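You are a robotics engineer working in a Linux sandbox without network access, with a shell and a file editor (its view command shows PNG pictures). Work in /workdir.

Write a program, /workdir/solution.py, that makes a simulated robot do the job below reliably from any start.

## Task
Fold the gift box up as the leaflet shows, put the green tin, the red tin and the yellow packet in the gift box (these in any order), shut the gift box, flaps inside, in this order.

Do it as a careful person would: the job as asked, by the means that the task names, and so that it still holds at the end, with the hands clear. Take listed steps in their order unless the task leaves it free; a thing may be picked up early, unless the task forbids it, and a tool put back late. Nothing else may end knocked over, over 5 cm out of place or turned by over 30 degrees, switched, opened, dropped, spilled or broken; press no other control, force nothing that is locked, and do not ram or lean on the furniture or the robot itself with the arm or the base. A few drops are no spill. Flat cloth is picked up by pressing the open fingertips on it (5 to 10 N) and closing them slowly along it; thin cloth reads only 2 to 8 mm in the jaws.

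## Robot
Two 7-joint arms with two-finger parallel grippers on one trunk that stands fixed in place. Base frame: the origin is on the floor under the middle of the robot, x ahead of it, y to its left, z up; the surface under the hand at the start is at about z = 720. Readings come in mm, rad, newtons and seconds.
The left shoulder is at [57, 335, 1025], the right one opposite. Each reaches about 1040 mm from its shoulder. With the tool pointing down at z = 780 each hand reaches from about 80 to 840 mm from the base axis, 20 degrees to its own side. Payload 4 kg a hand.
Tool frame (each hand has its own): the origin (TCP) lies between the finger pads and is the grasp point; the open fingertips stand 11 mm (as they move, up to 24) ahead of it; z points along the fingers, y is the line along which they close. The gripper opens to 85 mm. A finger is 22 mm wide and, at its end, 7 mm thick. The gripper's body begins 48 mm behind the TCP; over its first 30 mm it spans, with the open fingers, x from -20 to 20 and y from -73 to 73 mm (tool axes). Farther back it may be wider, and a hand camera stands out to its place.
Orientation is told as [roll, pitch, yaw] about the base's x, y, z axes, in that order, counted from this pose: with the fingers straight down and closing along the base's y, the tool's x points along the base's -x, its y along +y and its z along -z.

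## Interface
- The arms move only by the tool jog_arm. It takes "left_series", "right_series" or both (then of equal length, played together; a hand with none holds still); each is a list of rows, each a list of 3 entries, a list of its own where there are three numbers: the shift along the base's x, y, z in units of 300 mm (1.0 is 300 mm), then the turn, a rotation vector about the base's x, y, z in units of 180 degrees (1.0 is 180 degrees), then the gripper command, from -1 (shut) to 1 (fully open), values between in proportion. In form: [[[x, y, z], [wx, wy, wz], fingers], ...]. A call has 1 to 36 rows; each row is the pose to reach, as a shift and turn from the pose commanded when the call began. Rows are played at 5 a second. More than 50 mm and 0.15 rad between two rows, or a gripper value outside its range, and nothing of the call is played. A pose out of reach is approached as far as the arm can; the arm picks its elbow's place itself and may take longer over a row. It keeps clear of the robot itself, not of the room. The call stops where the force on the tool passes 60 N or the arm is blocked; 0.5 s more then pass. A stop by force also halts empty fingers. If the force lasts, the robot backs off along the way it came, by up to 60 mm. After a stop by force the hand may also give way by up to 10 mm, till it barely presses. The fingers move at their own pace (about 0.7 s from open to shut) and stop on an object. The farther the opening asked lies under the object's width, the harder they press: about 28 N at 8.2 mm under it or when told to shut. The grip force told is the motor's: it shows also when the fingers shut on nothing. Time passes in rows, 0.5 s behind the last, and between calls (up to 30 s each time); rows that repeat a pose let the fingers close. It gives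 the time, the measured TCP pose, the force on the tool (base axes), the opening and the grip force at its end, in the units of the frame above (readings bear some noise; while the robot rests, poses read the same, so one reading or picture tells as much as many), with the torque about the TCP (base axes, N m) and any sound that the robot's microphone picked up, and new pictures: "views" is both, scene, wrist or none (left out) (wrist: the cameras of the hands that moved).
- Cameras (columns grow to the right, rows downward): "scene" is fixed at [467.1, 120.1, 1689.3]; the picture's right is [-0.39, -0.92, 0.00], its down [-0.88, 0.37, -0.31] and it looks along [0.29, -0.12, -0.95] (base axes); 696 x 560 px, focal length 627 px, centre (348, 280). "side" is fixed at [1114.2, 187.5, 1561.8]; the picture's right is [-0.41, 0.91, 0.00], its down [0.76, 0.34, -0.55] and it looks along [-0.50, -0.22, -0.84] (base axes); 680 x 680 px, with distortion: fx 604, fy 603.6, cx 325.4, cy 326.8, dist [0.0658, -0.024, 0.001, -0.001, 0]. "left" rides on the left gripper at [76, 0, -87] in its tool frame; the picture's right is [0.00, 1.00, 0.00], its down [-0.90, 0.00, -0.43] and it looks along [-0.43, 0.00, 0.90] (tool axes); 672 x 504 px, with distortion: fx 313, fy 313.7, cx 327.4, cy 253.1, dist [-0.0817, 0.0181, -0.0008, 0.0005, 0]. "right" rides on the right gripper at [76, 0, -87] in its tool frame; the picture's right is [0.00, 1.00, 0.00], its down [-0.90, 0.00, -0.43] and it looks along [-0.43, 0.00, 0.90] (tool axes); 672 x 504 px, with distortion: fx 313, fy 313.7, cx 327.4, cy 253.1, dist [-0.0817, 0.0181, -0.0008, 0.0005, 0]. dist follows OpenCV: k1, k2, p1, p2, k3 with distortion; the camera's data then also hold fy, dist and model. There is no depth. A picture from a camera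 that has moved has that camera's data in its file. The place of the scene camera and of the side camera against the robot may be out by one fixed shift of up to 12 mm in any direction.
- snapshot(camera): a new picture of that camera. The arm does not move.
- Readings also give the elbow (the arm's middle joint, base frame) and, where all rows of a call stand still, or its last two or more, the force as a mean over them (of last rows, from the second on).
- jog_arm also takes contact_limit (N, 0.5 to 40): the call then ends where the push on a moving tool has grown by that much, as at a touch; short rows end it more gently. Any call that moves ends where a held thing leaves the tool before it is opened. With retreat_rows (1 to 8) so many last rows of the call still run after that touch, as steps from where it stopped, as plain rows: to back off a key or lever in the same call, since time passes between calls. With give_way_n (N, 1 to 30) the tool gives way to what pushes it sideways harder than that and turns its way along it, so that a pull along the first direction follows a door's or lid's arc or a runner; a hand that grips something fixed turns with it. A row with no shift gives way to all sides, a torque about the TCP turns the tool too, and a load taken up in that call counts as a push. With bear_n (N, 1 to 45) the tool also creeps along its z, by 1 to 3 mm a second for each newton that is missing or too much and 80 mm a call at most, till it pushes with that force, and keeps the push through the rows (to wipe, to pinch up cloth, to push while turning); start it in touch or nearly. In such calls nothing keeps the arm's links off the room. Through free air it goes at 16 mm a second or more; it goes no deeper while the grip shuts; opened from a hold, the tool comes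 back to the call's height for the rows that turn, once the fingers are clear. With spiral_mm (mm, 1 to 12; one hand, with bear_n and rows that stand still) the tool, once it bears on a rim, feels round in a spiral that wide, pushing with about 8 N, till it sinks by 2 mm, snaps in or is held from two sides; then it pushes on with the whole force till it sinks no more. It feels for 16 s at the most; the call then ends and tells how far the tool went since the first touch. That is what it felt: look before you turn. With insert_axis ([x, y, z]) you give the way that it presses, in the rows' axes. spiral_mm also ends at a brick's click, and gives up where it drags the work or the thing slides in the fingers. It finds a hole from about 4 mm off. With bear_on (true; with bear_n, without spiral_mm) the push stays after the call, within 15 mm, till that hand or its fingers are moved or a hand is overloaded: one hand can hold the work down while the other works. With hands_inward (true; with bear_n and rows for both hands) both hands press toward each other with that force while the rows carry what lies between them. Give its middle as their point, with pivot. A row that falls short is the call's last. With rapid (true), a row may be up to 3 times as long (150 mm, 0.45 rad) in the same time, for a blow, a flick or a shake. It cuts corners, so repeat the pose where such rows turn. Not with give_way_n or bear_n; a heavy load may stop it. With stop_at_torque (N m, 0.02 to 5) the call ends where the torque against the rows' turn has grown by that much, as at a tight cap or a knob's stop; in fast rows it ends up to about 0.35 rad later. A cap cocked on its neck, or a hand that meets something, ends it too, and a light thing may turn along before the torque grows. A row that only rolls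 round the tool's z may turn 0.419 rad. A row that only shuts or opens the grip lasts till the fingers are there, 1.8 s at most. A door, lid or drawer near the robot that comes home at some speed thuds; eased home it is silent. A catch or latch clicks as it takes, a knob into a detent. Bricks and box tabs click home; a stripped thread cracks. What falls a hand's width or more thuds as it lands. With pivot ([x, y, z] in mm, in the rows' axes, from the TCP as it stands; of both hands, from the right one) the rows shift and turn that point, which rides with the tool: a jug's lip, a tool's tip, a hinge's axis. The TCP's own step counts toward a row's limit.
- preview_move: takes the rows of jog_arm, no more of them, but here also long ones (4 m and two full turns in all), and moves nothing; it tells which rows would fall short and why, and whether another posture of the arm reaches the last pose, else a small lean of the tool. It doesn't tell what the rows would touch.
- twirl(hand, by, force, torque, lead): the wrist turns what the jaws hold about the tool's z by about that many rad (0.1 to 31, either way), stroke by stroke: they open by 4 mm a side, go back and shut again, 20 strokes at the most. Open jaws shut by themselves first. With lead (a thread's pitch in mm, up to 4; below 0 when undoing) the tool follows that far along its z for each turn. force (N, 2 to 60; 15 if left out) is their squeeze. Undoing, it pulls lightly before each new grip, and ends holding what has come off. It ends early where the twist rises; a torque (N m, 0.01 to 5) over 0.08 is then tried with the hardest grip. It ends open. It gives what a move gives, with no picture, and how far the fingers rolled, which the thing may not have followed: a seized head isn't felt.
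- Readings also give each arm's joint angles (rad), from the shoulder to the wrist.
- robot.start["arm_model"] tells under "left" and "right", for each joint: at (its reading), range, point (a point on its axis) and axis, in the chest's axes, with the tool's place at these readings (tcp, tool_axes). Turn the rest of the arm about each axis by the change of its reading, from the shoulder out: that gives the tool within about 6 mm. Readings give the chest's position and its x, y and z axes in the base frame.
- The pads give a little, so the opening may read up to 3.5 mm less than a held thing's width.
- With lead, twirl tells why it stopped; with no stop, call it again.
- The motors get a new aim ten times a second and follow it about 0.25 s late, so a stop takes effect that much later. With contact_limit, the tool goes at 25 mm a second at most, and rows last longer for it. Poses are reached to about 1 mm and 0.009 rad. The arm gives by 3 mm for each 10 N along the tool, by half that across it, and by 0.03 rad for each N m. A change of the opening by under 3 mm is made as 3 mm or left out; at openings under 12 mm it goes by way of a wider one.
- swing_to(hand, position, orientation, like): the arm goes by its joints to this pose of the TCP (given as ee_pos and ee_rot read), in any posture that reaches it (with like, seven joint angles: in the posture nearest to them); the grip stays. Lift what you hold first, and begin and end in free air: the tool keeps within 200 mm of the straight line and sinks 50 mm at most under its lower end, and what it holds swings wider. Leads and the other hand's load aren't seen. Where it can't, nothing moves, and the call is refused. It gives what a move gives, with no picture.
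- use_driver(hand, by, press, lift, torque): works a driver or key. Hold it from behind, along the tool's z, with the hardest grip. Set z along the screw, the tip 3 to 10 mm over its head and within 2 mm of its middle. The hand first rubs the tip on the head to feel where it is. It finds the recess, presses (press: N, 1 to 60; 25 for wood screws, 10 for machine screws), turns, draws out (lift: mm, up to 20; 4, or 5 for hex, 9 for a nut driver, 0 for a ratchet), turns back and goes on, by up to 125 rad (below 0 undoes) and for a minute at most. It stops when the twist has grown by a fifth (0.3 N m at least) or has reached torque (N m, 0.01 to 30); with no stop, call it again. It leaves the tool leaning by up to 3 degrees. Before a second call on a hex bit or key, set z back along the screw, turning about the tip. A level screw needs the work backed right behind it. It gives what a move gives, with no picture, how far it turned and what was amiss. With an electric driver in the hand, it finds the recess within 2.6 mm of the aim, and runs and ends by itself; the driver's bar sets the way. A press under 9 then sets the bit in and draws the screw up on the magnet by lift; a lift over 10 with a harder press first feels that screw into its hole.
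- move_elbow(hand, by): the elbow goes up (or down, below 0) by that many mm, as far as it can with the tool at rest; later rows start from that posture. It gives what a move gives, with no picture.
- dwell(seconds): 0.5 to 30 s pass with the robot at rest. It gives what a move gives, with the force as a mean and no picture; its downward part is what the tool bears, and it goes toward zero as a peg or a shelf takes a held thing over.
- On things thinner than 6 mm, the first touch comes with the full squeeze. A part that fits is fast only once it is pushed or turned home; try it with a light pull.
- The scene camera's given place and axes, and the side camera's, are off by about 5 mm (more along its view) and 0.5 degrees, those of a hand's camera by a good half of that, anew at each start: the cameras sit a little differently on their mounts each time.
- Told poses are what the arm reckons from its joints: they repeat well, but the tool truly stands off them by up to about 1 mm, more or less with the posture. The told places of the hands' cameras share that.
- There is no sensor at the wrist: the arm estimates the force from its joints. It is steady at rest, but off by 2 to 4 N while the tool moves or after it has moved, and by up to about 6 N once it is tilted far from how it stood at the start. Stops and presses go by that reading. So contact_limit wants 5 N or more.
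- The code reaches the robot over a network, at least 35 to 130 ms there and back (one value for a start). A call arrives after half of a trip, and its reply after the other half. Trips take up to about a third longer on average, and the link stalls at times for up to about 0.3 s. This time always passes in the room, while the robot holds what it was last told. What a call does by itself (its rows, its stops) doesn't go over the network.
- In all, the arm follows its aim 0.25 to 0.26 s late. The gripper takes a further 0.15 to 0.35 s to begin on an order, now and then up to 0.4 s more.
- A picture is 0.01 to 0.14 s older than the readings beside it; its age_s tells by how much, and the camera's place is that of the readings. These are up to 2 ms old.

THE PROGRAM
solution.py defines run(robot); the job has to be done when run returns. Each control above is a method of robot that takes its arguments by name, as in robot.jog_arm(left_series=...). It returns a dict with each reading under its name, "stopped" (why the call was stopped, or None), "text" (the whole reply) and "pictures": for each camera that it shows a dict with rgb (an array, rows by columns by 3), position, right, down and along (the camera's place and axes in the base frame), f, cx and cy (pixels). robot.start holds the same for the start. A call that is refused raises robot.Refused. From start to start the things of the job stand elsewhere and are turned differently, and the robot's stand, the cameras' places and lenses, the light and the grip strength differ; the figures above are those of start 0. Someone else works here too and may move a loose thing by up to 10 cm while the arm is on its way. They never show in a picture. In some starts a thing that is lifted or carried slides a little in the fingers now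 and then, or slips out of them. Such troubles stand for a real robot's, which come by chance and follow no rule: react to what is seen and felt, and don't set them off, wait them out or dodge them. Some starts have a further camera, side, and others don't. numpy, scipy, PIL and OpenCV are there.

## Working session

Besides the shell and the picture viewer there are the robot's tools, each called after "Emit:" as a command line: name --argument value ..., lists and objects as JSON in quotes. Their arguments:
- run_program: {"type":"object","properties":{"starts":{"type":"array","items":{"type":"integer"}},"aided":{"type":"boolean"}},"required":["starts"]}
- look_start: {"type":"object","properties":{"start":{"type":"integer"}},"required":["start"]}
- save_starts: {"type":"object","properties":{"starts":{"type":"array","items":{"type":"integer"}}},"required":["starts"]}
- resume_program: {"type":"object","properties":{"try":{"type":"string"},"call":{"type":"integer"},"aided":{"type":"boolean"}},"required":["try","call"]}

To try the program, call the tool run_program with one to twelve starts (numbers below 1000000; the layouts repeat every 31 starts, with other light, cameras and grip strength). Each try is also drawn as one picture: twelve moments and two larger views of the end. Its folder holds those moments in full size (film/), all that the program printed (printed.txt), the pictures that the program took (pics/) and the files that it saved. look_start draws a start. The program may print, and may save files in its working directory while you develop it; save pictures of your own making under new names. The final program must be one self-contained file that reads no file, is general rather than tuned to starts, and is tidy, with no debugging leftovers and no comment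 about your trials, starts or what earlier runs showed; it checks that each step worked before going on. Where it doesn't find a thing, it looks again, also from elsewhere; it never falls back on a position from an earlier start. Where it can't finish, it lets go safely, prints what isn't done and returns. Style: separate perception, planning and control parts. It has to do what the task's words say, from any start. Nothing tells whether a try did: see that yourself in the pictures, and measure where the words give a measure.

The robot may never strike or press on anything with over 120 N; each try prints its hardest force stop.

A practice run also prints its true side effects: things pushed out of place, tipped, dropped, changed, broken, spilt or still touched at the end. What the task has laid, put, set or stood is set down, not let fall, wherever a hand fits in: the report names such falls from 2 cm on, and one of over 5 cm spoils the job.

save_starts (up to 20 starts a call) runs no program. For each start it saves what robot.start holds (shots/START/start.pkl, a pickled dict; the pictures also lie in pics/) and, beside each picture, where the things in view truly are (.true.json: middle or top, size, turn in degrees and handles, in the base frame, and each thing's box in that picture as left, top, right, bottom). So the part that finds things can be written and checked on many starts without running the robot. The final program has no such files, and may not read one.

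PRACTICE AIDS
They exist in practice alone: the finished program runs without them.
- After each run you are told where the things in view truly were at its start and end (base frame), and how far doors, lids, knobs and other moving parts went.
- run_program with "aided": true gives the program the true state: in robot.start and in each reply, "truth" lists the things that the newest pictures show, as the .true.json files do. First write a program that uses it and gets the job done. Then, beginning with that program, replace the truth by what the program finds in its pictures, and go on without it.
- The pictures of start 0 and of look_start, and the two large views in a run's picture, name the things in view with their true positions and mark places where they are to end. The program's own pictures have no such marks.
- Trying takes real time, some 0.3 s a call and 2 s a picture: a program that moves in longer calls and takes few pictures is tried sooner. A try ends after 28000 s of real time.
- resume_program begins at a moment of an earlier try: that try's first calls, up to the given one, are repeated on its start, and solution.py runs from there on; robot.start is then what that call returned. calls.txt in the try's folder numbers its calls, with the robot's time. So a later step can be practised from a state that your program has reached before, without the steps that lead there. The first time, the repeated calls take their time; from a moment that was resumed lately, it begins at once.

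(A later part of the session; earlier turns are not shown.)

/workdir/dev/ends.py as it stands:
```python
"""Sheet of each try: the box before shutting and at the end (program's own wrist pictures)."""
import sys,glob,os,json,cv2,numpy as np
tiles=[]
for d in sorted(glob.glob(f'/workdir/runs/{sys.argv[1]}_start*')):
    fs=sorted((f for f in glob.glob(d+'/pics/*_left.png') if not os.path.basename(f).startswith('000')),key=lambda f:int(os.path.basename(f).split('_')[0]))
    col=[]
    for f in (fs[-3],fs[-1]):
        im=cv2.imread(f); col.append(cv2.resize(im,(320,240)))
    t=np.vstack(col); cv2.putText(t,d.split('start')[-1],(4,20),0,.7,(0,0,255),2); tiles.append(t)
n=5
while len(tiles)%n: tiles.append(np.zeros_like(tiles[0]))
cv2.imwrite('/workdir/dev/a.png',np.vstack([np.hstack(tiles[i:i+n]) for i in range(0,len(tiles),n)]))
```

View /workdir/dev/a.png

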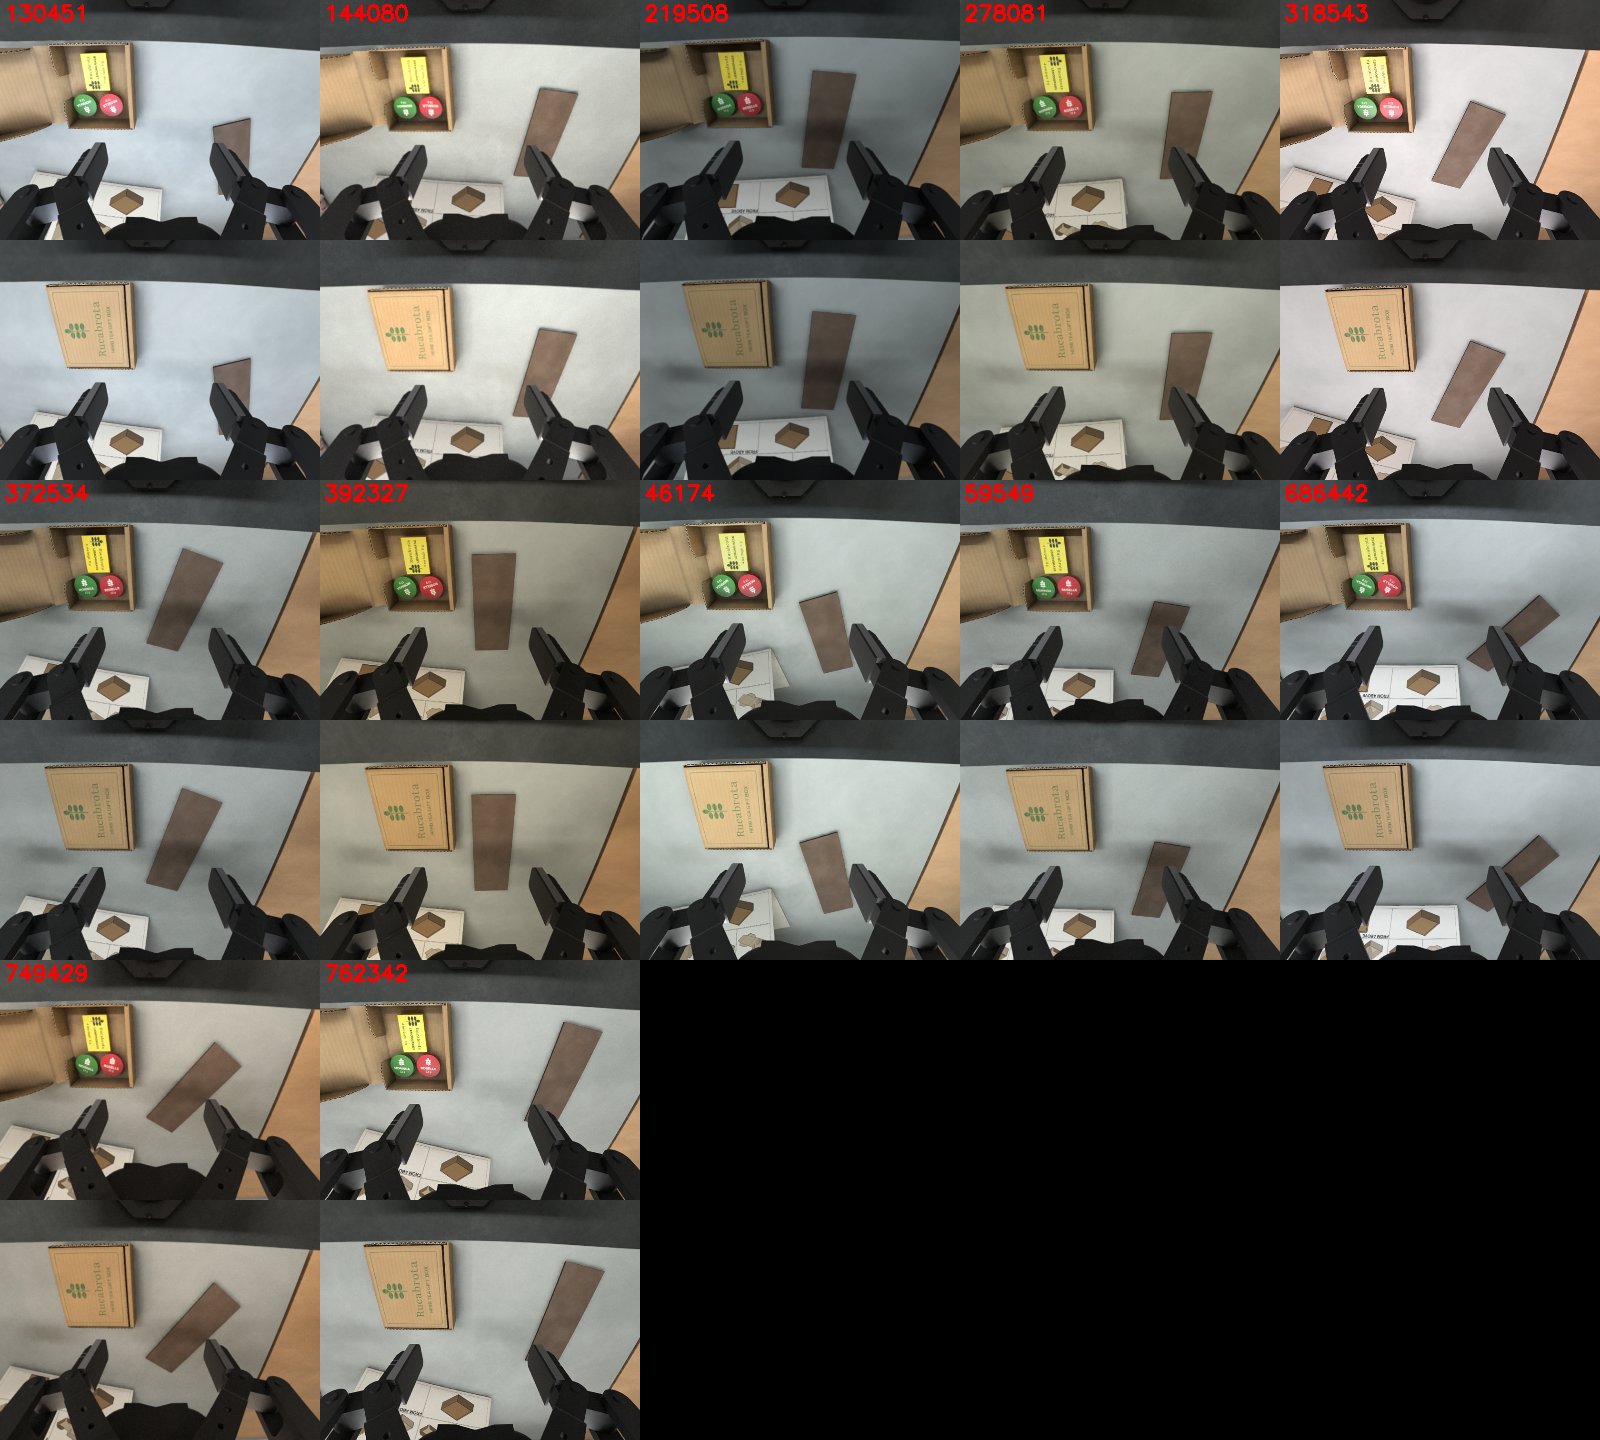

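Emit:
run_program --starts '[525063,736821,428891,132960,437310,666251,213638,278630,524528,608369]'

```text
start 525063: the program ran to its end; ended at 1497 s after 658 calls; force stops 0; side effects: none; picture: runs/070_start525063/film.png
truly, at the start (base frame, mm): gift box middle [638.0, -196.0, 721.0], turned 157.0 degrees; green tin middle [792.0, 76.0, 735.0], turned -126.0 degrees; gift box inside top [637.0, -197.0, 723.0], turned 157.0 degrees; red tin middle [715.0, 132.0, 735.0], turned -126.0 degrees; yellow packet middle [634.0, 191.0, 735.0], turned -126.0 degrees; gift box right side middle [533.0, -152.0, 721.0], turned to -0.0 degrees (shut 90.0, open 0.0); gift box right back ear middle [494.0, -246.0, 721.0], turned to 0.0 degrees (shut 90.0, open 0.0); gift box right front ear middle [573.0, -57.0, 721.0], turned to -0.0 degrees (shut 90.0, open 0.0); gift box back wall middle [597.0, -291.0, 721.0], turned to -0.0 degrees (shut 90.0, open 0.0); gift box front wall middle [678.0, -101.0, 721.0], turned to -0.0 degrees (shut 90.0, open 0.0); gift box right lid wing middle [464.0, -344.0, 721.0], turned to 0.0 degrees (shut 90.0, open 0.0); gift box wall top middle [689.0, -73.0, 721.0], turned to -0.0 degrees (shut 90.0, open 0.0); gift box lid middle [559.0, -381.0, 721.0], turned to 0.0 degrees (shut 90.0, open 0.0); gift box inner wall middle [701.0, -46.0, 721.0], turned to -0.0 degrees (shut 90.0, open 0.0); narrow parts board middle [711.0, 135.0, 723.0], turned -126.0 degrees; gift box left side middle [742.0, -240.0, 721.0], turned to -0.0 degrees (shut 90.0, open 0.0)
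truly, at the end (base frame, mm): gift box middle [534.0, -92.0, 721.0], turned -180.0 degrees
truly, parts that move: gift box right side turns from 90 (shut) to 0 (open) degrees: -0 at the start, -0 to 148.1 on the way, 89.8 at the end; gift box right back ear turns from 90 (shut) to 0 (open) degrees: 0 at the start, -33.6 to 151 on the way, 89.5 at the end; gift box right front ear turns from 90 (shut) to 0 (open) degrees: -0 at the start, -33.7 to 147.9 on the way, 89.6 at the end; gift box back wall turns from 90 (shut) to 0 (open) degrees: -0 at the start, -1.4 to 90.5 on the way, 87.7 at the end; gift box front wall turns from 90 (shut) to 0 (open) degrees: -0 at the start, -0 to 89.9 on the way, 89.5 at the end; gift box right lid wing turns from 90 (shut) to 0 (open) degrees: 0 at the start, -0.4 to 165.1 on the way, 98.3 at the end; gift box wall top turns from 90 (shut) to 0 (open) degrees: -0 at the start, -0 to 115 on the way, 94.6 at the end; gift box lid turns from 90 (shut) to 0 (open) degrees: 0 at the start, -0.4 to 93.5 on the way, 93.5 at the end

start 736821: the program ran to its end; ended at 1370 s after 652 calls; force stops 0; side effects: none; picture: runs/070_start736821/film.png
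truly, at the start (base frame, mm): gift box middle [626.0, -162.0, 721.0], turned 179.0 degrees; green tin middle [716.0, 78.0, 735.0], turned -97.0 degrees; gift box inside top [626.0, -164.0, 723.0], turned 179.0 degrees; red tin middle [622.0, 89.0, 735.0], turned -97.0 degrees; yellow packet middle [522.0, 101.0, 735.0], turned -97.0 degrees; gift box right back ear middle [511.0, -263.0, 721.0], turned to 0.0 degrees (shut 90.0, open 0.0); gift box back wall middle [624.0, -265.0, 721.0], turned to -0.0 degrees (shut 90.0, open 0.0); gift box right lid wing middle [520.0, -365.0, 721.0], turned to 0.0 degrees (shut 90.0, open 0.0); gift box lid middle [623.0, -363.0, 721.0], turned to 0.0 degrees (shut 90.0, open 0.0); gift box right side middle [513.0, -160.0, 721.0], turned to -0.0 degrees (shut 90.0, open 0.0); gift box lid flap middle [621.0, -457.0, 721.0], turned to 0.0 degrees (shut 90.0, open 0.0); gift box left back ear middle [737.0, -266.0, 721.0], turned to 0.0 degrees (shut 90.0, open 0.0); gift box left lid wing middle [725.0, -368.0, 721.0], turned to 0.0 degrees (shut 90.0, open 0.0); gift box left side middle [739.0, -164.0, 721.0], turned to -0.0 degrees (shut 90.0, open 0.0); gift box right front ear middle [515.0, -57.0, 721.0], turned to -0.0 degrees (shut 90.0, open 0.0); gift box front wall middle [628.0, -59.0, 721.0], turned to -0.0 degrees (shut 90.0, open 0.0)
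truly, at the end (base frame, mm): gift box middle [533.0, -85.0, 721.0], turned -180.0 degrees; narrow parts board middle [617.0, 90.0, 723.0], turned -97.0 degrees
truly, parts that move: gift box right back ear turns from 90 (shut) to 0 (open) degrees: 0 at the start, -36.7 to 150.3 on the way, 89.5 at the end; gift box back wall turns from 90 (shut) to 0 (open) degrees: -0 at the start, -0.7 to 90.5 on the way, 87.7 at the end; gift box right lid wing turns from 90 (shut) to 0 (open) degrees: 0 at the start, -0.1 to 165.1 on the way, 98.4 at the end; gift box lid turns from 90 (shut) to 0 (open) degrees: 0 at the start, -0.4 to 93.2 on the way, 93.2 at the end; gift box right side turns from 90 (shut) to 0 (open) degrees: -0 at the start, -0 to 148.9 on the way, 89.6 at the end; gift box lid flap turns from 90 (shut) to 0 (open) degrees: 0 at the start, 0 to 106.7 on the way, 86.5 at the end; gift box left back ear turns from 90 (shut) to 0 (open) degrees: 0 at the start, -27.9 to 149.7 on the way, 89.5 at the end; gift box left lid wing turns from 90 (shut) to 0 (open) degrees: 0 at the start, 0 to 160.4 on the way, 95.7 at the end

start 428891: the program ran to its end; ended at 1468 s after 649 calls; force stops 0; side effects: none; picture: runs/070_start428891/film.png
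truly, at the start (base frame, mm): gift box middle [502.0, -182.0, 721.0], turned 175.0 degrees; green tin middle [671.0, 138.0, 735.0], turned -73.0 degrees; gift box inside top [502.0, -184.0, 723.0], turned 175.0 degrees; red tin middle [581.0, 110.0, 735.0], turned -73.0 degrees; yellow packet middle [485.0, 81.0, 735.0], turned -73.0 degrees; gift box back wall middle [492.0, -285.0, 721.0], turned to -0.0 degrees (shut 90.0, open 0.0); gift box right side middle [389.0, -172.0, 721.0], turned to -0.0 degrees (shut 90.0, open 0.0); gift box left side middle [615.0, -193.0, 721.0], turned to -0.0 degrees (shut 90.0, open 0.0); narrow parts board middle [576.0, 109.0, 723.0], turned -73.0 degrees; gift box right back ear middle [380.0, -274.0, 721.0], turned to 0.0 degrees (shut 90.0, open 0.0); gift box left back ear middle [605.0, -295.0, 721.0], turned to 0.0 degrees (shut 90.0, open 0.0); gift box front wall middle [512.0, -80.0, 721.0], turned to -0.0 degrees (shut 90.0, open 0.0); gift box lid middle [483.0, -383.0, 721.0], turned to 0.0 degrees (shut 90.0, open 0.0); gift box wall top middle [514.0, -50.0, 721.0], turned to -0.0 degrees (shut 90.0, open 0.0); gift box right front ear middle [399.0, -70.0, 721.0], turned to -0.0 degrees (shut 90.0, open 0.0); gift box left front ear middle [624.0, -91.0, 721.0], turned to -0.0 degrees (shut 90.0, open 0.0)
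truly, at the end (base frame, mm): gift box middle [487.0, -81.0, 721.0], turned -180.0 degrees; narrow parts board middle [576.0, 109.0, 723.0], turned -73.0 degrees; gift box wall top middle [486.0, -8.0, 774.0], turned to 94.6 degrees (shut 90.0, open 0.0); gift box front wall middle [486.0, -4.0, 748.0], turned to 89.5 degrees (shut 90.0, open 0.0)
truly, parts that move: gift box back wall turns from 90 (shut) to 0 (open) degrees: -0 at the start, -1.4 to 90.5 on the way, 87.7 at the end; gift box right side turns from 90 (shut) to 0 (open) degrees: -0 at the start, -0 to 147.9 on the way, 90.2 at the end; gift box left side turns from 90 (shut) to 0 (open) degrees: -0 at the start, -0 to 146.9 on the way, 89.8 at the end; gift box right back ear turns from 90 (shut) to 0 (open) degrees: 0 at the start, -33 to 149.9 on the way, 89.5 at the end; gift box left back ear turns from 90 (shut) to 0 (open) degrees: 0 at the start, -28.1 to 153 on the way, 89.5 at the end; gift box front wall turns from 90 (shut) to 0 (open) degrees: -0 at the start, -0 to 90.5 on the way, 89.5 at the end; gift box lid turns from 90 (shut) to 0 (open) degrees: 0 at the start, -0.3 to 92.9 on the way, 92.9 at the end; gift box wall top turns from 90 (shut) to 0 (open) degrees: -0 at the start, -0 to 114.7 on the way, 94.6 at the end

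start 132960: the program ran to its end; ended at 1400 s after 653 calls; force stops 0; side effects: none; picture: runs/070_start132960/film.png
truly, at the start (base frame, mm): gift box middle [611.0, -228.0, 721.0], turned -167.0 degrees; green tin middle [767.0, 274.0, 735.0], turned -20.0 degrees; gift box inside top [612.0, -229.0, 723.0], turned -167.0 degrees; red tin middle [735.0, 185.0, 735.0], turned -20.0 degrees; yellow packet middle [702.0, 90.0, 735.0], turned -20.0 degrees; gift box right side middle [501.0, -253.0, 721.0], turned to -0.0 degrees (shut 90.0, open 0.0); gift box right front ear middle [478.0, -153.0, 721.0], turned to -0.0 degrees (shut 90.0, open 0.0); gift box right back ear middle [524.0, -353.0, 721.0], turned to 0.0 degrees (shut 90.0, open 0.0); gift box front wall middle [588.0, -127.0, 721.0], turned to -0.0 degrees (shut 90.0, open 0.0); gift box back wall middle [635.0, -328.0, 721.0], turned to -0.0 degrees (shut 90.0, open 0.0); gift box wall top middle [581.0, -98.0, 721.0], turned to -0.0 degrees (shut 90.0, open 0.0); gift box inner wall middle [574.0, -69.0, 721.0], turned to -0.0 degrees (shut 90.0, open 0.0); gift box right lid wing middle [558.0, -450.0, 721.0], turned to 0.0 degrees (shut 90.0, open 0.0); gift box left side middle [721.0, -202.0, 721.0], turned to -0.0 degrees (shut 90.0, open 0.0); gift box lid middle [657.0, -424.0, 721.0], turned to 0.0 degrees (shut 90.0, open 0.0); gift box left front ear middle [698.0, -102.0, 721.0], turned to -0.0 degrees (shut 90.0, open 0.0)
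truly, at the end (base frame, mm): gift box middle [535.0, -68.0, 721.0], turned -179.0 degrees; gift box wall top middle [534.0, 5.0, 774.0], turned to 93.4 degrees (shut 90.0, open 0.0); gift box front wall middle [534.0, 8.0, 748.0], turned to 89.5 degrees (shut 90.0, open 0.0)
truly, parts that move: gift box right side turns from 90 (shut) to 0 (open) degrees: -0 at the start, -0 to 146.9 on the way, 89.6 at the end; gift box right front ear turns from 90 (shut) to 0 (open) degrees: -0 at the start, -28 to 149.5 on the way, 89.6 at the end; gift box right back ear turns from 90 (shut) to 0 (open) degrees: 0 at the start, -27.9 to 151.1 on the way, 89.5 at the end; gift box front wall turns from 90 (shut) to 0 (open) degrees: -0 at the start, -0 to 90.5 on the way, 89.5 at the end; gift box back wall turns from 90 (shut) to 0 (open) degrees: -0 at the start, -1.4 to 90.5 on the way, 87.7 at the end; gift box wall top turns from 90 (shut) to 0 (open) degrees: -0 at the start, -0 to 113.5 on the way, 93.4 at the end; gift box inner wall turns from 90 (shut) to 0 (open) degrees: -0 at the start, -0.1 to 108.3 on the way, 85.9 at the end; gift box right lid wing turns from 90 (shut) to 0 (open) degrees: 0 at the start, -0.2 to 164.5 on the way, 98 at the end

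start 437310: the program ran to its end; ended at 1473 s after 649 calls; force stops 0; side effects: none; picture: runs/070_start437310/film.png
truly, at the start (base frame, mm): gift box middle [555.0, -235.0, 721.0], turned 152.0 degrees; green tin middle [538.0, 61.0, 735.0], turned 96.0 degrees; gift box inside top [554.0, -237.0, 723.0], turned 152.0 degrees; red tin middle [633.0, 72.0, 735.0], turned 96.0 degrees; yellow packet middle [732.0, 83.0, 735.0], turned 96.0 degrees; narrow parts board middle [638.0, 72.0, 723.0], turned 96.0 degrees; gift box right side middle [455.0, -182.0, 721.0], turned to -0.0 degrees (shut 90.0, open 0.0); gift box right back ear middle [406.0, -272.0, 721.0], turned to 0.0 degrees (shut 90.0, open 0.0); gift box back wall middle [505.0, -326.0, 721.0], turned to -0.0 degrees (shut 90.0, open 0.0); gift box right front ear middle [504.0, -91.0, 721.0], turned to -0.0 degrees (shut 90.0, open 0.0); gift box front wall middle [604.0, -145.0, 721.0], turned to -0.0 degrees (shut 90.0, open 0.0); gift box wall top middle [618.0, -118.0, 721.0], turned to -0.0 degrees (shut 90.0, open 0.0); gift box left side middle [654.0, -289.0, 721.0], turned to -0.0 degrees (shut 90.0, open 0.0); gift box inner wall middle [632.0, -92.0, 721.0], turned to -0.0 degrees (shut 90.0, open 0.0); gift box left back ear middle [605.0, -379.0, 721.0], turned to 0.0 degrees (shut 90.0, open 0.0); gift box right lid wing middle [367.0, -367.0, 721.0], turned to 0.0 degrees (shut 90.0, open 0.0)
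truly, at the end (base frame, mm): gift box middle [488.0, -103.0, 721.0], turned -180.0 degrees
truly, parts that move: gift box right side turns from 90 (shut) to 0 (open) degrees: -0 at the start, -0 to 150.4 on the way, 89.8 at the end; gift box right back ear turns from 90 (shut) to 0 (open) degrees: 0 at the start, -43 to 150.2 on the way, 89.5 at the end; gift box back wall turns from 90 (shut) to 0 (open) degrees: -0 at the start, -0.6 to 90.5 on the way, 87.7 at the end; gift box right front ear turns from 90 (shut) to 0 (open) degrees: -0 at the start, -43.1 to 149.9 on the way, 89.6 at the end; gift box front wall turns from 90 (shut) to 0 (open) degrees: -0 at the start, -0 to 90.5 on the way, 89.5 at the end; gift box wall top turns from 90 (shut) to 0 (open) degrees: -0 at the start, -0 to 115.4 on the way, 93.7 at the end; gift box left side turns from 90 (shut) to 0 (open) degrees: -0 at the start, -0 to 147.5 on the way, 89.7 at the end; gift box inner wall turns from 90 (shut) to 0 (open) degrees: -0 at the start, -0.1 to 108.3 on the way, 85.5 at the end

start 666251: the program ran to its end; ended at 1381 s after 650 calls; force stops 0; side effects: none; picture: runs/070_start666251/film.png
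truly, at the start (base frame, mm): gift box middle [586.0, -175.0, 721.0], turned -177.0 degrees; green tin middle [708.0, 129.0, 735.0], turned -101.0 degrees; gift box inside top [586.0, -177.0, 723.0], turned -177.0 degrees; red tin middle [615.0, 148.0, 735.0], turned -101.0 degrees; yellow packet middle [517.0, 167.0, 735.0], turned -101.0 degrees; gift box right side middle [473.0, -182.0, 721.0], turned to -0.0 degrees (shut 90.0, open 0.0); gift box right back ear middle [479.0, -284.0, 721.0], turned to 0.0 degrees (shut 90.0, open 0.0); narrow parts board middle [610.0, 149.0, 723.0], turned -101.0 degrees; gift box back wall middle [592.0, -279.0, 721.0], turned to -0.0 degrees (shut 90.0, open 0.0); gift box right front ear middle [468.0, -79.0, 721.0], turned to -0.0 degrees (shut 90.0, open 0.0); gift box front wall middle [581.0, -72.0, 721.0], turned to -0.0 degrees (shut 90.0, open 0.0); gift box right lid wing middle [495.0, -385.0, 721.0], turned to 0.0 degrees (shut 90.0, open 0.0); gift box wall top middle [579.0, -43.0, 721.0], turned to -0.0 degrees (shut 90.0, open 0.0); gift box lid middle [597.0, -376.0, 721.0], turned to 0.0 degrees (shut 90.0, open 0.0); gift box left side middle [699.0, -169.0, 721.0], turned to -0.0 degrees (shut 90.0, open 0.0); gift box inner wall middle [577.0, -13.0, 721.0], turned to -0.0 degrees (shut 90.0, open 0.0)
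truly, at the end (base frame, mm): gift box middle [532.0, -67.0, 721.0], turned -179.0 degrees; narrow parts board middle [610.0, 149.0, 723.0], turned -101.0 degrees; gift box wall top middle [531.0, 7.0, 774.0], turned to 94.4 degrees (shut 90.0, open 0.0); gift box front wall middle [531.0, 10.0, 748.0], turned to 89.5 degrees (shut 90.0, open 0.0)
truly, parts that move: gift box right side turns from 90 (shut) to 0 (open) degrees: -0 at the start, -0 to 150.7 on the way, 90.1 at the end; gift box right back ear turns from 90 (shut) to 0 (open) degrees: 0 at the start, -44 to 150.9 on the way, 89.5 at the end; gift box back wall turns from 90 (shut) to 0 (open) degrees: -0 at the start, -0.5 to 90.5 on the way, 87.7 at the end; gift box right front ear turns from 90 (shut) to 0 (open) degrees: -0 at the start, -44.1 to 149.7 on the way, 89.6 at the end; gift box front wall turns from 90 (shut) to 0 (open) degrees: -0 at the start, -0 to 90.5 on the way, 89.5 at the end; gift box right lid wing turns from 90 (shut) to 0 (open) degrees: 0 at the start, -0.3 to 164.8 on the way, 98.2 at the end; gift box wall top turns from 90 (shut) to 0 (open) degrees: -0 at the start, -0 to 113.6 on the way, 94.4 at the end; gift box lid turns from 90 (shut) to 0 (open) degrees: 0 at the start, -0.4 to 93.2 on the way, 93.2 at the end

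start 213638: the program ran to its end; ended at 1425 s after 659 calls; force stops 0; side effects: none; picture: runs/070_start213638/film.png
truly, at the start (base frame, mm): gift box middle [641.0, -48.0, 721.0], turned 149.0 degrees; green tin middle [718.0, 246.0, 735.0], turned -81.0 degrees; gift box inside top [640.0, -50.0, 723.0], turned 149.0 degrees; red tin middle [624.0, 232.0, 735.0], turned -81.0 degrees; yellow packet middle [525.0, 217.0, 735.0], turned -81.0 degrees; gift box right back ear middle [491.0, -78.0, 721.0], turned to 0.0 degrees (shut 90.0, open 0.0); gift box back wall middle [588.0, -137.0, 721.0], turned to -0.0 degrees (shut 90.0, open 0.0); gift box right side middle [544.0, 10.0, 721.0], turned to -0.0 degrees (shut 90.0, open 0.0); gift box right lid wing middle [448.0, -171.0, 721.0], turned to 0.0 degrees (shut 90.0, open 0.0); gift box lid middle [537.0, -221.0, 721.0], turned to -0.0 degrees (shut 90.0, open 0.0); gift box left back ear middle [685.0, -194.0, 721.0], turned to 0.0 degrees (shut 90.0, open 0.0); gift box left lid wing middle [623.0, -276.0, 721.0], turned to 0.0 degrees (shut 90.0, open 0.0); gift box left side middle [738.0, -107.0, 721.0], turned to -0.0 degrees (shut 90.0, open 0.0); gift box right front ear middle [597.0, 98.0, 721.0], turned to -0.0 degrees (shut 90.0, open 0.0); gift box lid flap middle [489.0, -301.0, 721.0], turned to 0.0 degrees (shut 90.0, open 0.0); gift box front wall middle [694.0, 40.0, 721.0], turned to -0.0 degrees (shut 90.0, open 0.0)
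truly, at the end (base frame, mm): gift box middle [534.0, -67.0, 721.0], turned -179.0 degrees; narrow parts board middle [619.0, 231.0, 723.0], turned -81.0 degrees; gift box wall top middle [532.0, 6.0, 774.0], turned to 93.6 degrees (shut 90.0, open 0.0); gift box front wall middle [532.0, 9.0, 748.0], turned to 89.5 degrees (shut 90.0, open 0.0)
truly, parts that move: gift box right back ear turns from 90 (shut) to 0 (open) degrees: 0 at the start, -35.5 to 150.8 on the way, 89.5 at the end; gift box back wall turns from 90 (shut) to 0 (open) degrees: -0 at the start, -0.6 to 90.5 on the way, 87.7 at the end; gift box right side turns from 90 (shut) to 0 (open) degrees: -0 at the start, -0 to 148.5 on the way, 89.8 at the end; gift box right lid wing turns from 90 (shut) to 0 (open) degrees: 0 at the start, -0.7 to 166.1 on the way, 99 at the end; gift box lid turns from 90 (shut) to 0 (open) degrees: -0 at the start, -0.4 to 93 on the way, 93 at the end; gift box left back ear turns from 90 (shut) to 0 (open) degrees: 0 at the start, -27.9 to 150.4 on the way, 89.5 at the end; gift box left lid wing turns from 90 (shut) to 0 (open) degrees: 0 at the start, 0 to 167.1 on the way, 99.6 at the end; gift box left side turns from 90 (shut) to 0 (open) degrees: -0 at the start, -0 to 146.8 on the way, 89.7 at the end

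start 278630: the program ran to its end; ended at 1426 s after 651 calls; force stops 0; side effects: none; picture: runs/070_start278630/film.png
truly, at the start (base frame, mm): gift box middle [614.0, -197.0, 721.0], turned -166.0 degrees; green tin middle [746.0, 126.0, 735.0], turned -79.0 degrees; gift box inside top [614.0, -199.0, 723.0], turned -166.0 degrees; red tin middle [653.0, 107.0, 735.0], turned -79.0 degrees; yellow packet middle [555.0, 88.0, 735.0], turned -79.0 degrees; narrow parts board middle [648.0, 106.0, 723.0], turned -79.0 degrees; gift box right front ear middle [479.0, -125.0, 721.0], turned to -0.0 degrees (shut 90.0, open 0.0); gift box right side middle [504.0, -225.0, 721.0], turned to -0.0 degrees (shut 90.0, open 0.0); gift box inner wall middle [574.0, -40.0, 721.0], turned to -0.0 degrees (shut 90.0, open 0.0); gift box front wall middle [588.0, -97.0, 721.0], turned to -0.0 degrees (shut 90.0, open 0.0); gift box wall top middle [581.0, -68.0, 721.0], turned to -0.0 degrees (shut 90.0, open 0.0); gift box right back ear middle [529.0, -324.0, 721.0], turned to 0.0 degrees (shut 90.0, open 0.0); gift box back wall middle [639.0, -297.0, 721.0], turned to -0.0 degrees (shut 90.0, open 0.0); gift box left front ear middle [698.0, -70.0, 721.0], turned to -0.0 degrees (shut 90.0, open 0.0); gift box right lid wing middle [564.0, -421.0, 721.0], turned to 0.0 degrees (shut 90.0, open 0.0); gift box left side middle [723.0, -170.0, 721.0], turned to -0.0 degrees (shut 90.0, open 0.0)
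truly, at the end (base frame, mm): gift box middle [532.0, -72.0, 721.0], turned -179.0 degrees; gift box wall top middle [530.0, 1.0, 774.0], turned to 90.8 degrees (shut 90.0, open 0.0); narrow parts board middle [648.0, 106.0, 723.0], turned -79.0 degrees
truly, parts that move: gift box right front ear turns from 90 (shut) to 0 (open) degrees: -0 at the start, -49.6 to 150 on the way, 89.6 at the end; gift box right side turns from 90 (shut) to 0 (open) degrees: -0 at the start, -0 to 152.1 on the way, 90 at the end; gift box inner wall turns from 90 (shut) to 0 (open) degrees: -0 at the start, -0.1 to 108.7 on the way, 88.4 at the end; gift box front wall turns from 90 (shut) to 0 (open) degrees: -0 at the start, -0 to 90.3 on the way, 89.5 at the end; gift box wall top turns from 90 (shut) to 0 (open) degrees: -0 at the start, -0 to 114.1 on the way, 90.8 at the end; gift box right back ear turns from 90 (shut) to 0 (open) degrees: 0 at the start, -49.6 to 150.8 on the way, 89.5 at the end; gift box back wall turns from 90 (shut) to 0 (open) degrees: -0 at the start, -1.7 to 90.5 on the way, 87.7 at the end; gift box left front ear turns from 90 (shut) to 0 (open) degrees: -0 at the start, -27.9 to 151.3 on the way, 89.6 at the end

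start 524528: the program ran to its end; ended at 1379 s after 649 calls; force stops 0; side effects: none; picture: runs/070_start524528/film.png
truly, at the start (base frame, mm): gift box middle [501.0, -244.0, 721.0], turned -179.0 degrees; green tin middle [465.0, 135.0, 735.0], turned 63.0 degrees; gift box inside top [501.0, -246.0, 723.0], turned -179.0 degrees; red tin middle [550.0, 91.0, 735.0], turned 63.0 degrees; yellow packet middle [639.0, 45.0, 735.0], turned 63.0 degrees; gift box left back ear middle [615.0, -345.0, 721.0], turned to 0.0 degrees (shut 90.0, open 0.0); gift box back wall middle [502.0, -347.0, 721.0], turned to -0.0 degrees (shut 90.0, open 0.0); gift box left lid wing middle [605.0, -447.0, 721.0], turned to 0.0 degrees (shut 90.0, open 0.0); gift box left side middle [614.0, -243.0, 721.0], turned to -0.0 degrees (shut 90.0, open 0.0); gift box lid middle [503.0, -445.0, 721.0], turned to 0.0 degrees (shut 90.0, open 0.0); box leaflet middle [851.0, -265.0, 853.0], turned -102.0 degrees; gift box right back ear middle [389.0, -348.0, 721.0], turned to 0.0 degrees (shut 90.0, open 0.0); gift box lid flap middle [503.0, -539.0, 721.0], turned to 0.0 degrees (shut 90.0, open 0.0); gift box right lid wing middle [400.0, -449.0, 721.0], turned to 0.0 degrees (shut 90.0, open 0.0); gift box left front ear middle [613.0, -140.0, 721.0], turned to -0.0 degrees (shut 90.0, open 0.0); gift box right side middle [387.0, -245.0, 721.0], turned to -0.0 degrees (shut 90.0, open 0.0)
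truly, at the end (base frame, mm): gift box middle [488.0, -118.0, 721.0], turned -179.0 degrees; narrow parts board middle [554.0, 89.0, 723.0], turned 63.0 degrees; gift box right back ear middle [432.0, -192.0, 748.0], turned to 89.5 degrees (shut 90.0, open 0.0); gift box back wall middle [489.0, -196.0, 748.0], turned to 87.7 degrees (shut 90.0, open 0.0)
truly, parts that move: gift box left back ear turns from 90 (shut) to 0 (open) degrees: 0 at the start, -27.9 to 149.7 on the way, 89.5 at the end; gift box back wall turns from 90 (shut) to 0 (open) degrees: -0 at the start, -1.1 to 90.5 on the way, 87.7 at the end; gift box left lid wing turns from 90 (shut) to 0 (open) degrees: 0 at the start, 0 to 160.4 on the way, 95.6 at the end; gift box left side turns from 90 (shut) to 0 (open) degrees: -0 at the start, -0 to 146.8 on the way, 89.8 at the end; gift box lid turns from 90 (shut) to 0 (open) degrees: 0 at the start, -0.4 to 93.8 on the way, 93.8 at the end; gift box right back ear turns from 90 (shut) to 0 (open) degrees: 0 at the start, -42 to 150.4 on the way, 89.5 at the end; gift box lid flap turns from 90 (shut) to 0 (open) degrees: 0 at the start, 0 to 110.4 on the way, 86 at the end; gift box right lid wing turns from 90 (shut) to 0 (open) degrees: 0 at the start, 0 to 162.3 on the way, 96.6 at the end

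start 608369: the program ran to its end; ended at 1524 s after 673 calls; force stops 0; side effects: none; picture: runs/070_start608369/film.png
truly, at the start (base frame, mm): gift box middle [652.0, -148.0, 721.0], turned 156.0 degrees; green tin middle [602.0, 118.0, 735.0], turned 170.0 degrees; gift box inside top [652.0, -150.0, 723.0], turned 156.0 degrees; red tin middle [619.0, 212.0, 735.0], turned 170.0 degrees; yellow packet middle [637.0, 310.0, 735.0], turned 170.0 degrees; gift box right back ear middle [508.0, -197.0, 721.0], turned to 0.0 degrees (shut 90.0, open 0.0); gift box right side middle [548.0, -103.0, 721.0], turned to -0.0 degrees (shut 90.0, open 0.0); gift box right lid wing middle [477.0, -295.0, 721.0], turned to 0.0 degrees (shut 90.0, open 0.0); gift box back wall middle [611.0, -243.0, 721.0], turned to -0.0 degrees (shut 90.0, open 0.0); gift box lid middle [572.0, -333.0, 721.0], turned to 0.0 degrees (shut 90.0, open 0.0); gift box right front ear middle [590.0, -9.0, 721.0], turned to -0.0 degrees (shut 90.0, open 0.0); narrow parts board middle [620.0, 217.0, 723.0], turned 170.0 degrees; gift box left back ear middle [715.0, -287.0, 721.0], turned to 0.0 degrees (shut 90.0, open 0.0); gift box front wall middle [693.0, -53.0, 721.0], turned to -0.0 degrees (shut 90.0, open 0.0); gift box lid flap middle [535.0, -418.0, 721.0], turned to 0.0 degrees (shut 90.0, open 0.0); gift box left lid wing middle [664.0, -376.0, 721.0], turned to 0.0 degrees (shut 90.0, open 0.0)
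truly, at the end (base frame, mm): gift box middle [533.0, -68.0, 721.0], turned -180.0 degrees; narrow parts board middle [620.0, 217.0, 723.0], turned 170.0 degrees; gift box wall top middle [532.0, 6.0, 774.0], turned to 94.4 degrees (shut 90.0, open 0.0); gift box front wall middle [532.0, 9.0, 748.0], turned to 89.5 degrees (shut 90.0, open 0.0)
truly, parts that move: gift box right back ear turns from 90 (shut) to 0 (open) degrees: 0 at the start, -35.4 to 150.7 on the way, 89.5 at the end; gift box right side turns from 90 (shut) to 0 (open) degrees: -0 at the start, -0 to 148.5 on the way, 89.7 at the end; gift box right lid wing turns from 90 (shut) to 0 (open) degrees: 0 at the start, -0.2 to 164.5 on the way, 97.8 at the end; gift box back wall turns from 90 (shut) to 0 (open) degrees: -0 at the start, -1 to 90.5 on the way, 87.7 at the end; gift box lid turns from 90 (shut) to 0 (open) degrees: 0 at the start, -0.3 to 93.7 on the way, 93.7 at the end; gift box right front ear turns from 90 (shut) to 0 (open) degrees: -0 at the start, -35.4 to 149.4 on the way, 89.6 at the end; gift box left back ear turns from 90 (shut) to 0 (open) degrees: 0 at the start, -32.8 to 149.5 on the way, 89.5 at the end; gift box front wall turns from 90 (shut) to 0 (open) degrees: -0 at the start, -0 to 90.5 on the way, 89.5 at the end
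While trying to put the red tin in: the red tin is not where it was
```

```bash
cd /workdir; grep . runs/070_*/printed.txt; python dev/ends.py 070
```

```text
runs/070_start608369/printed.txt:While trying to put the red tin in: the red tin is not where it was
```

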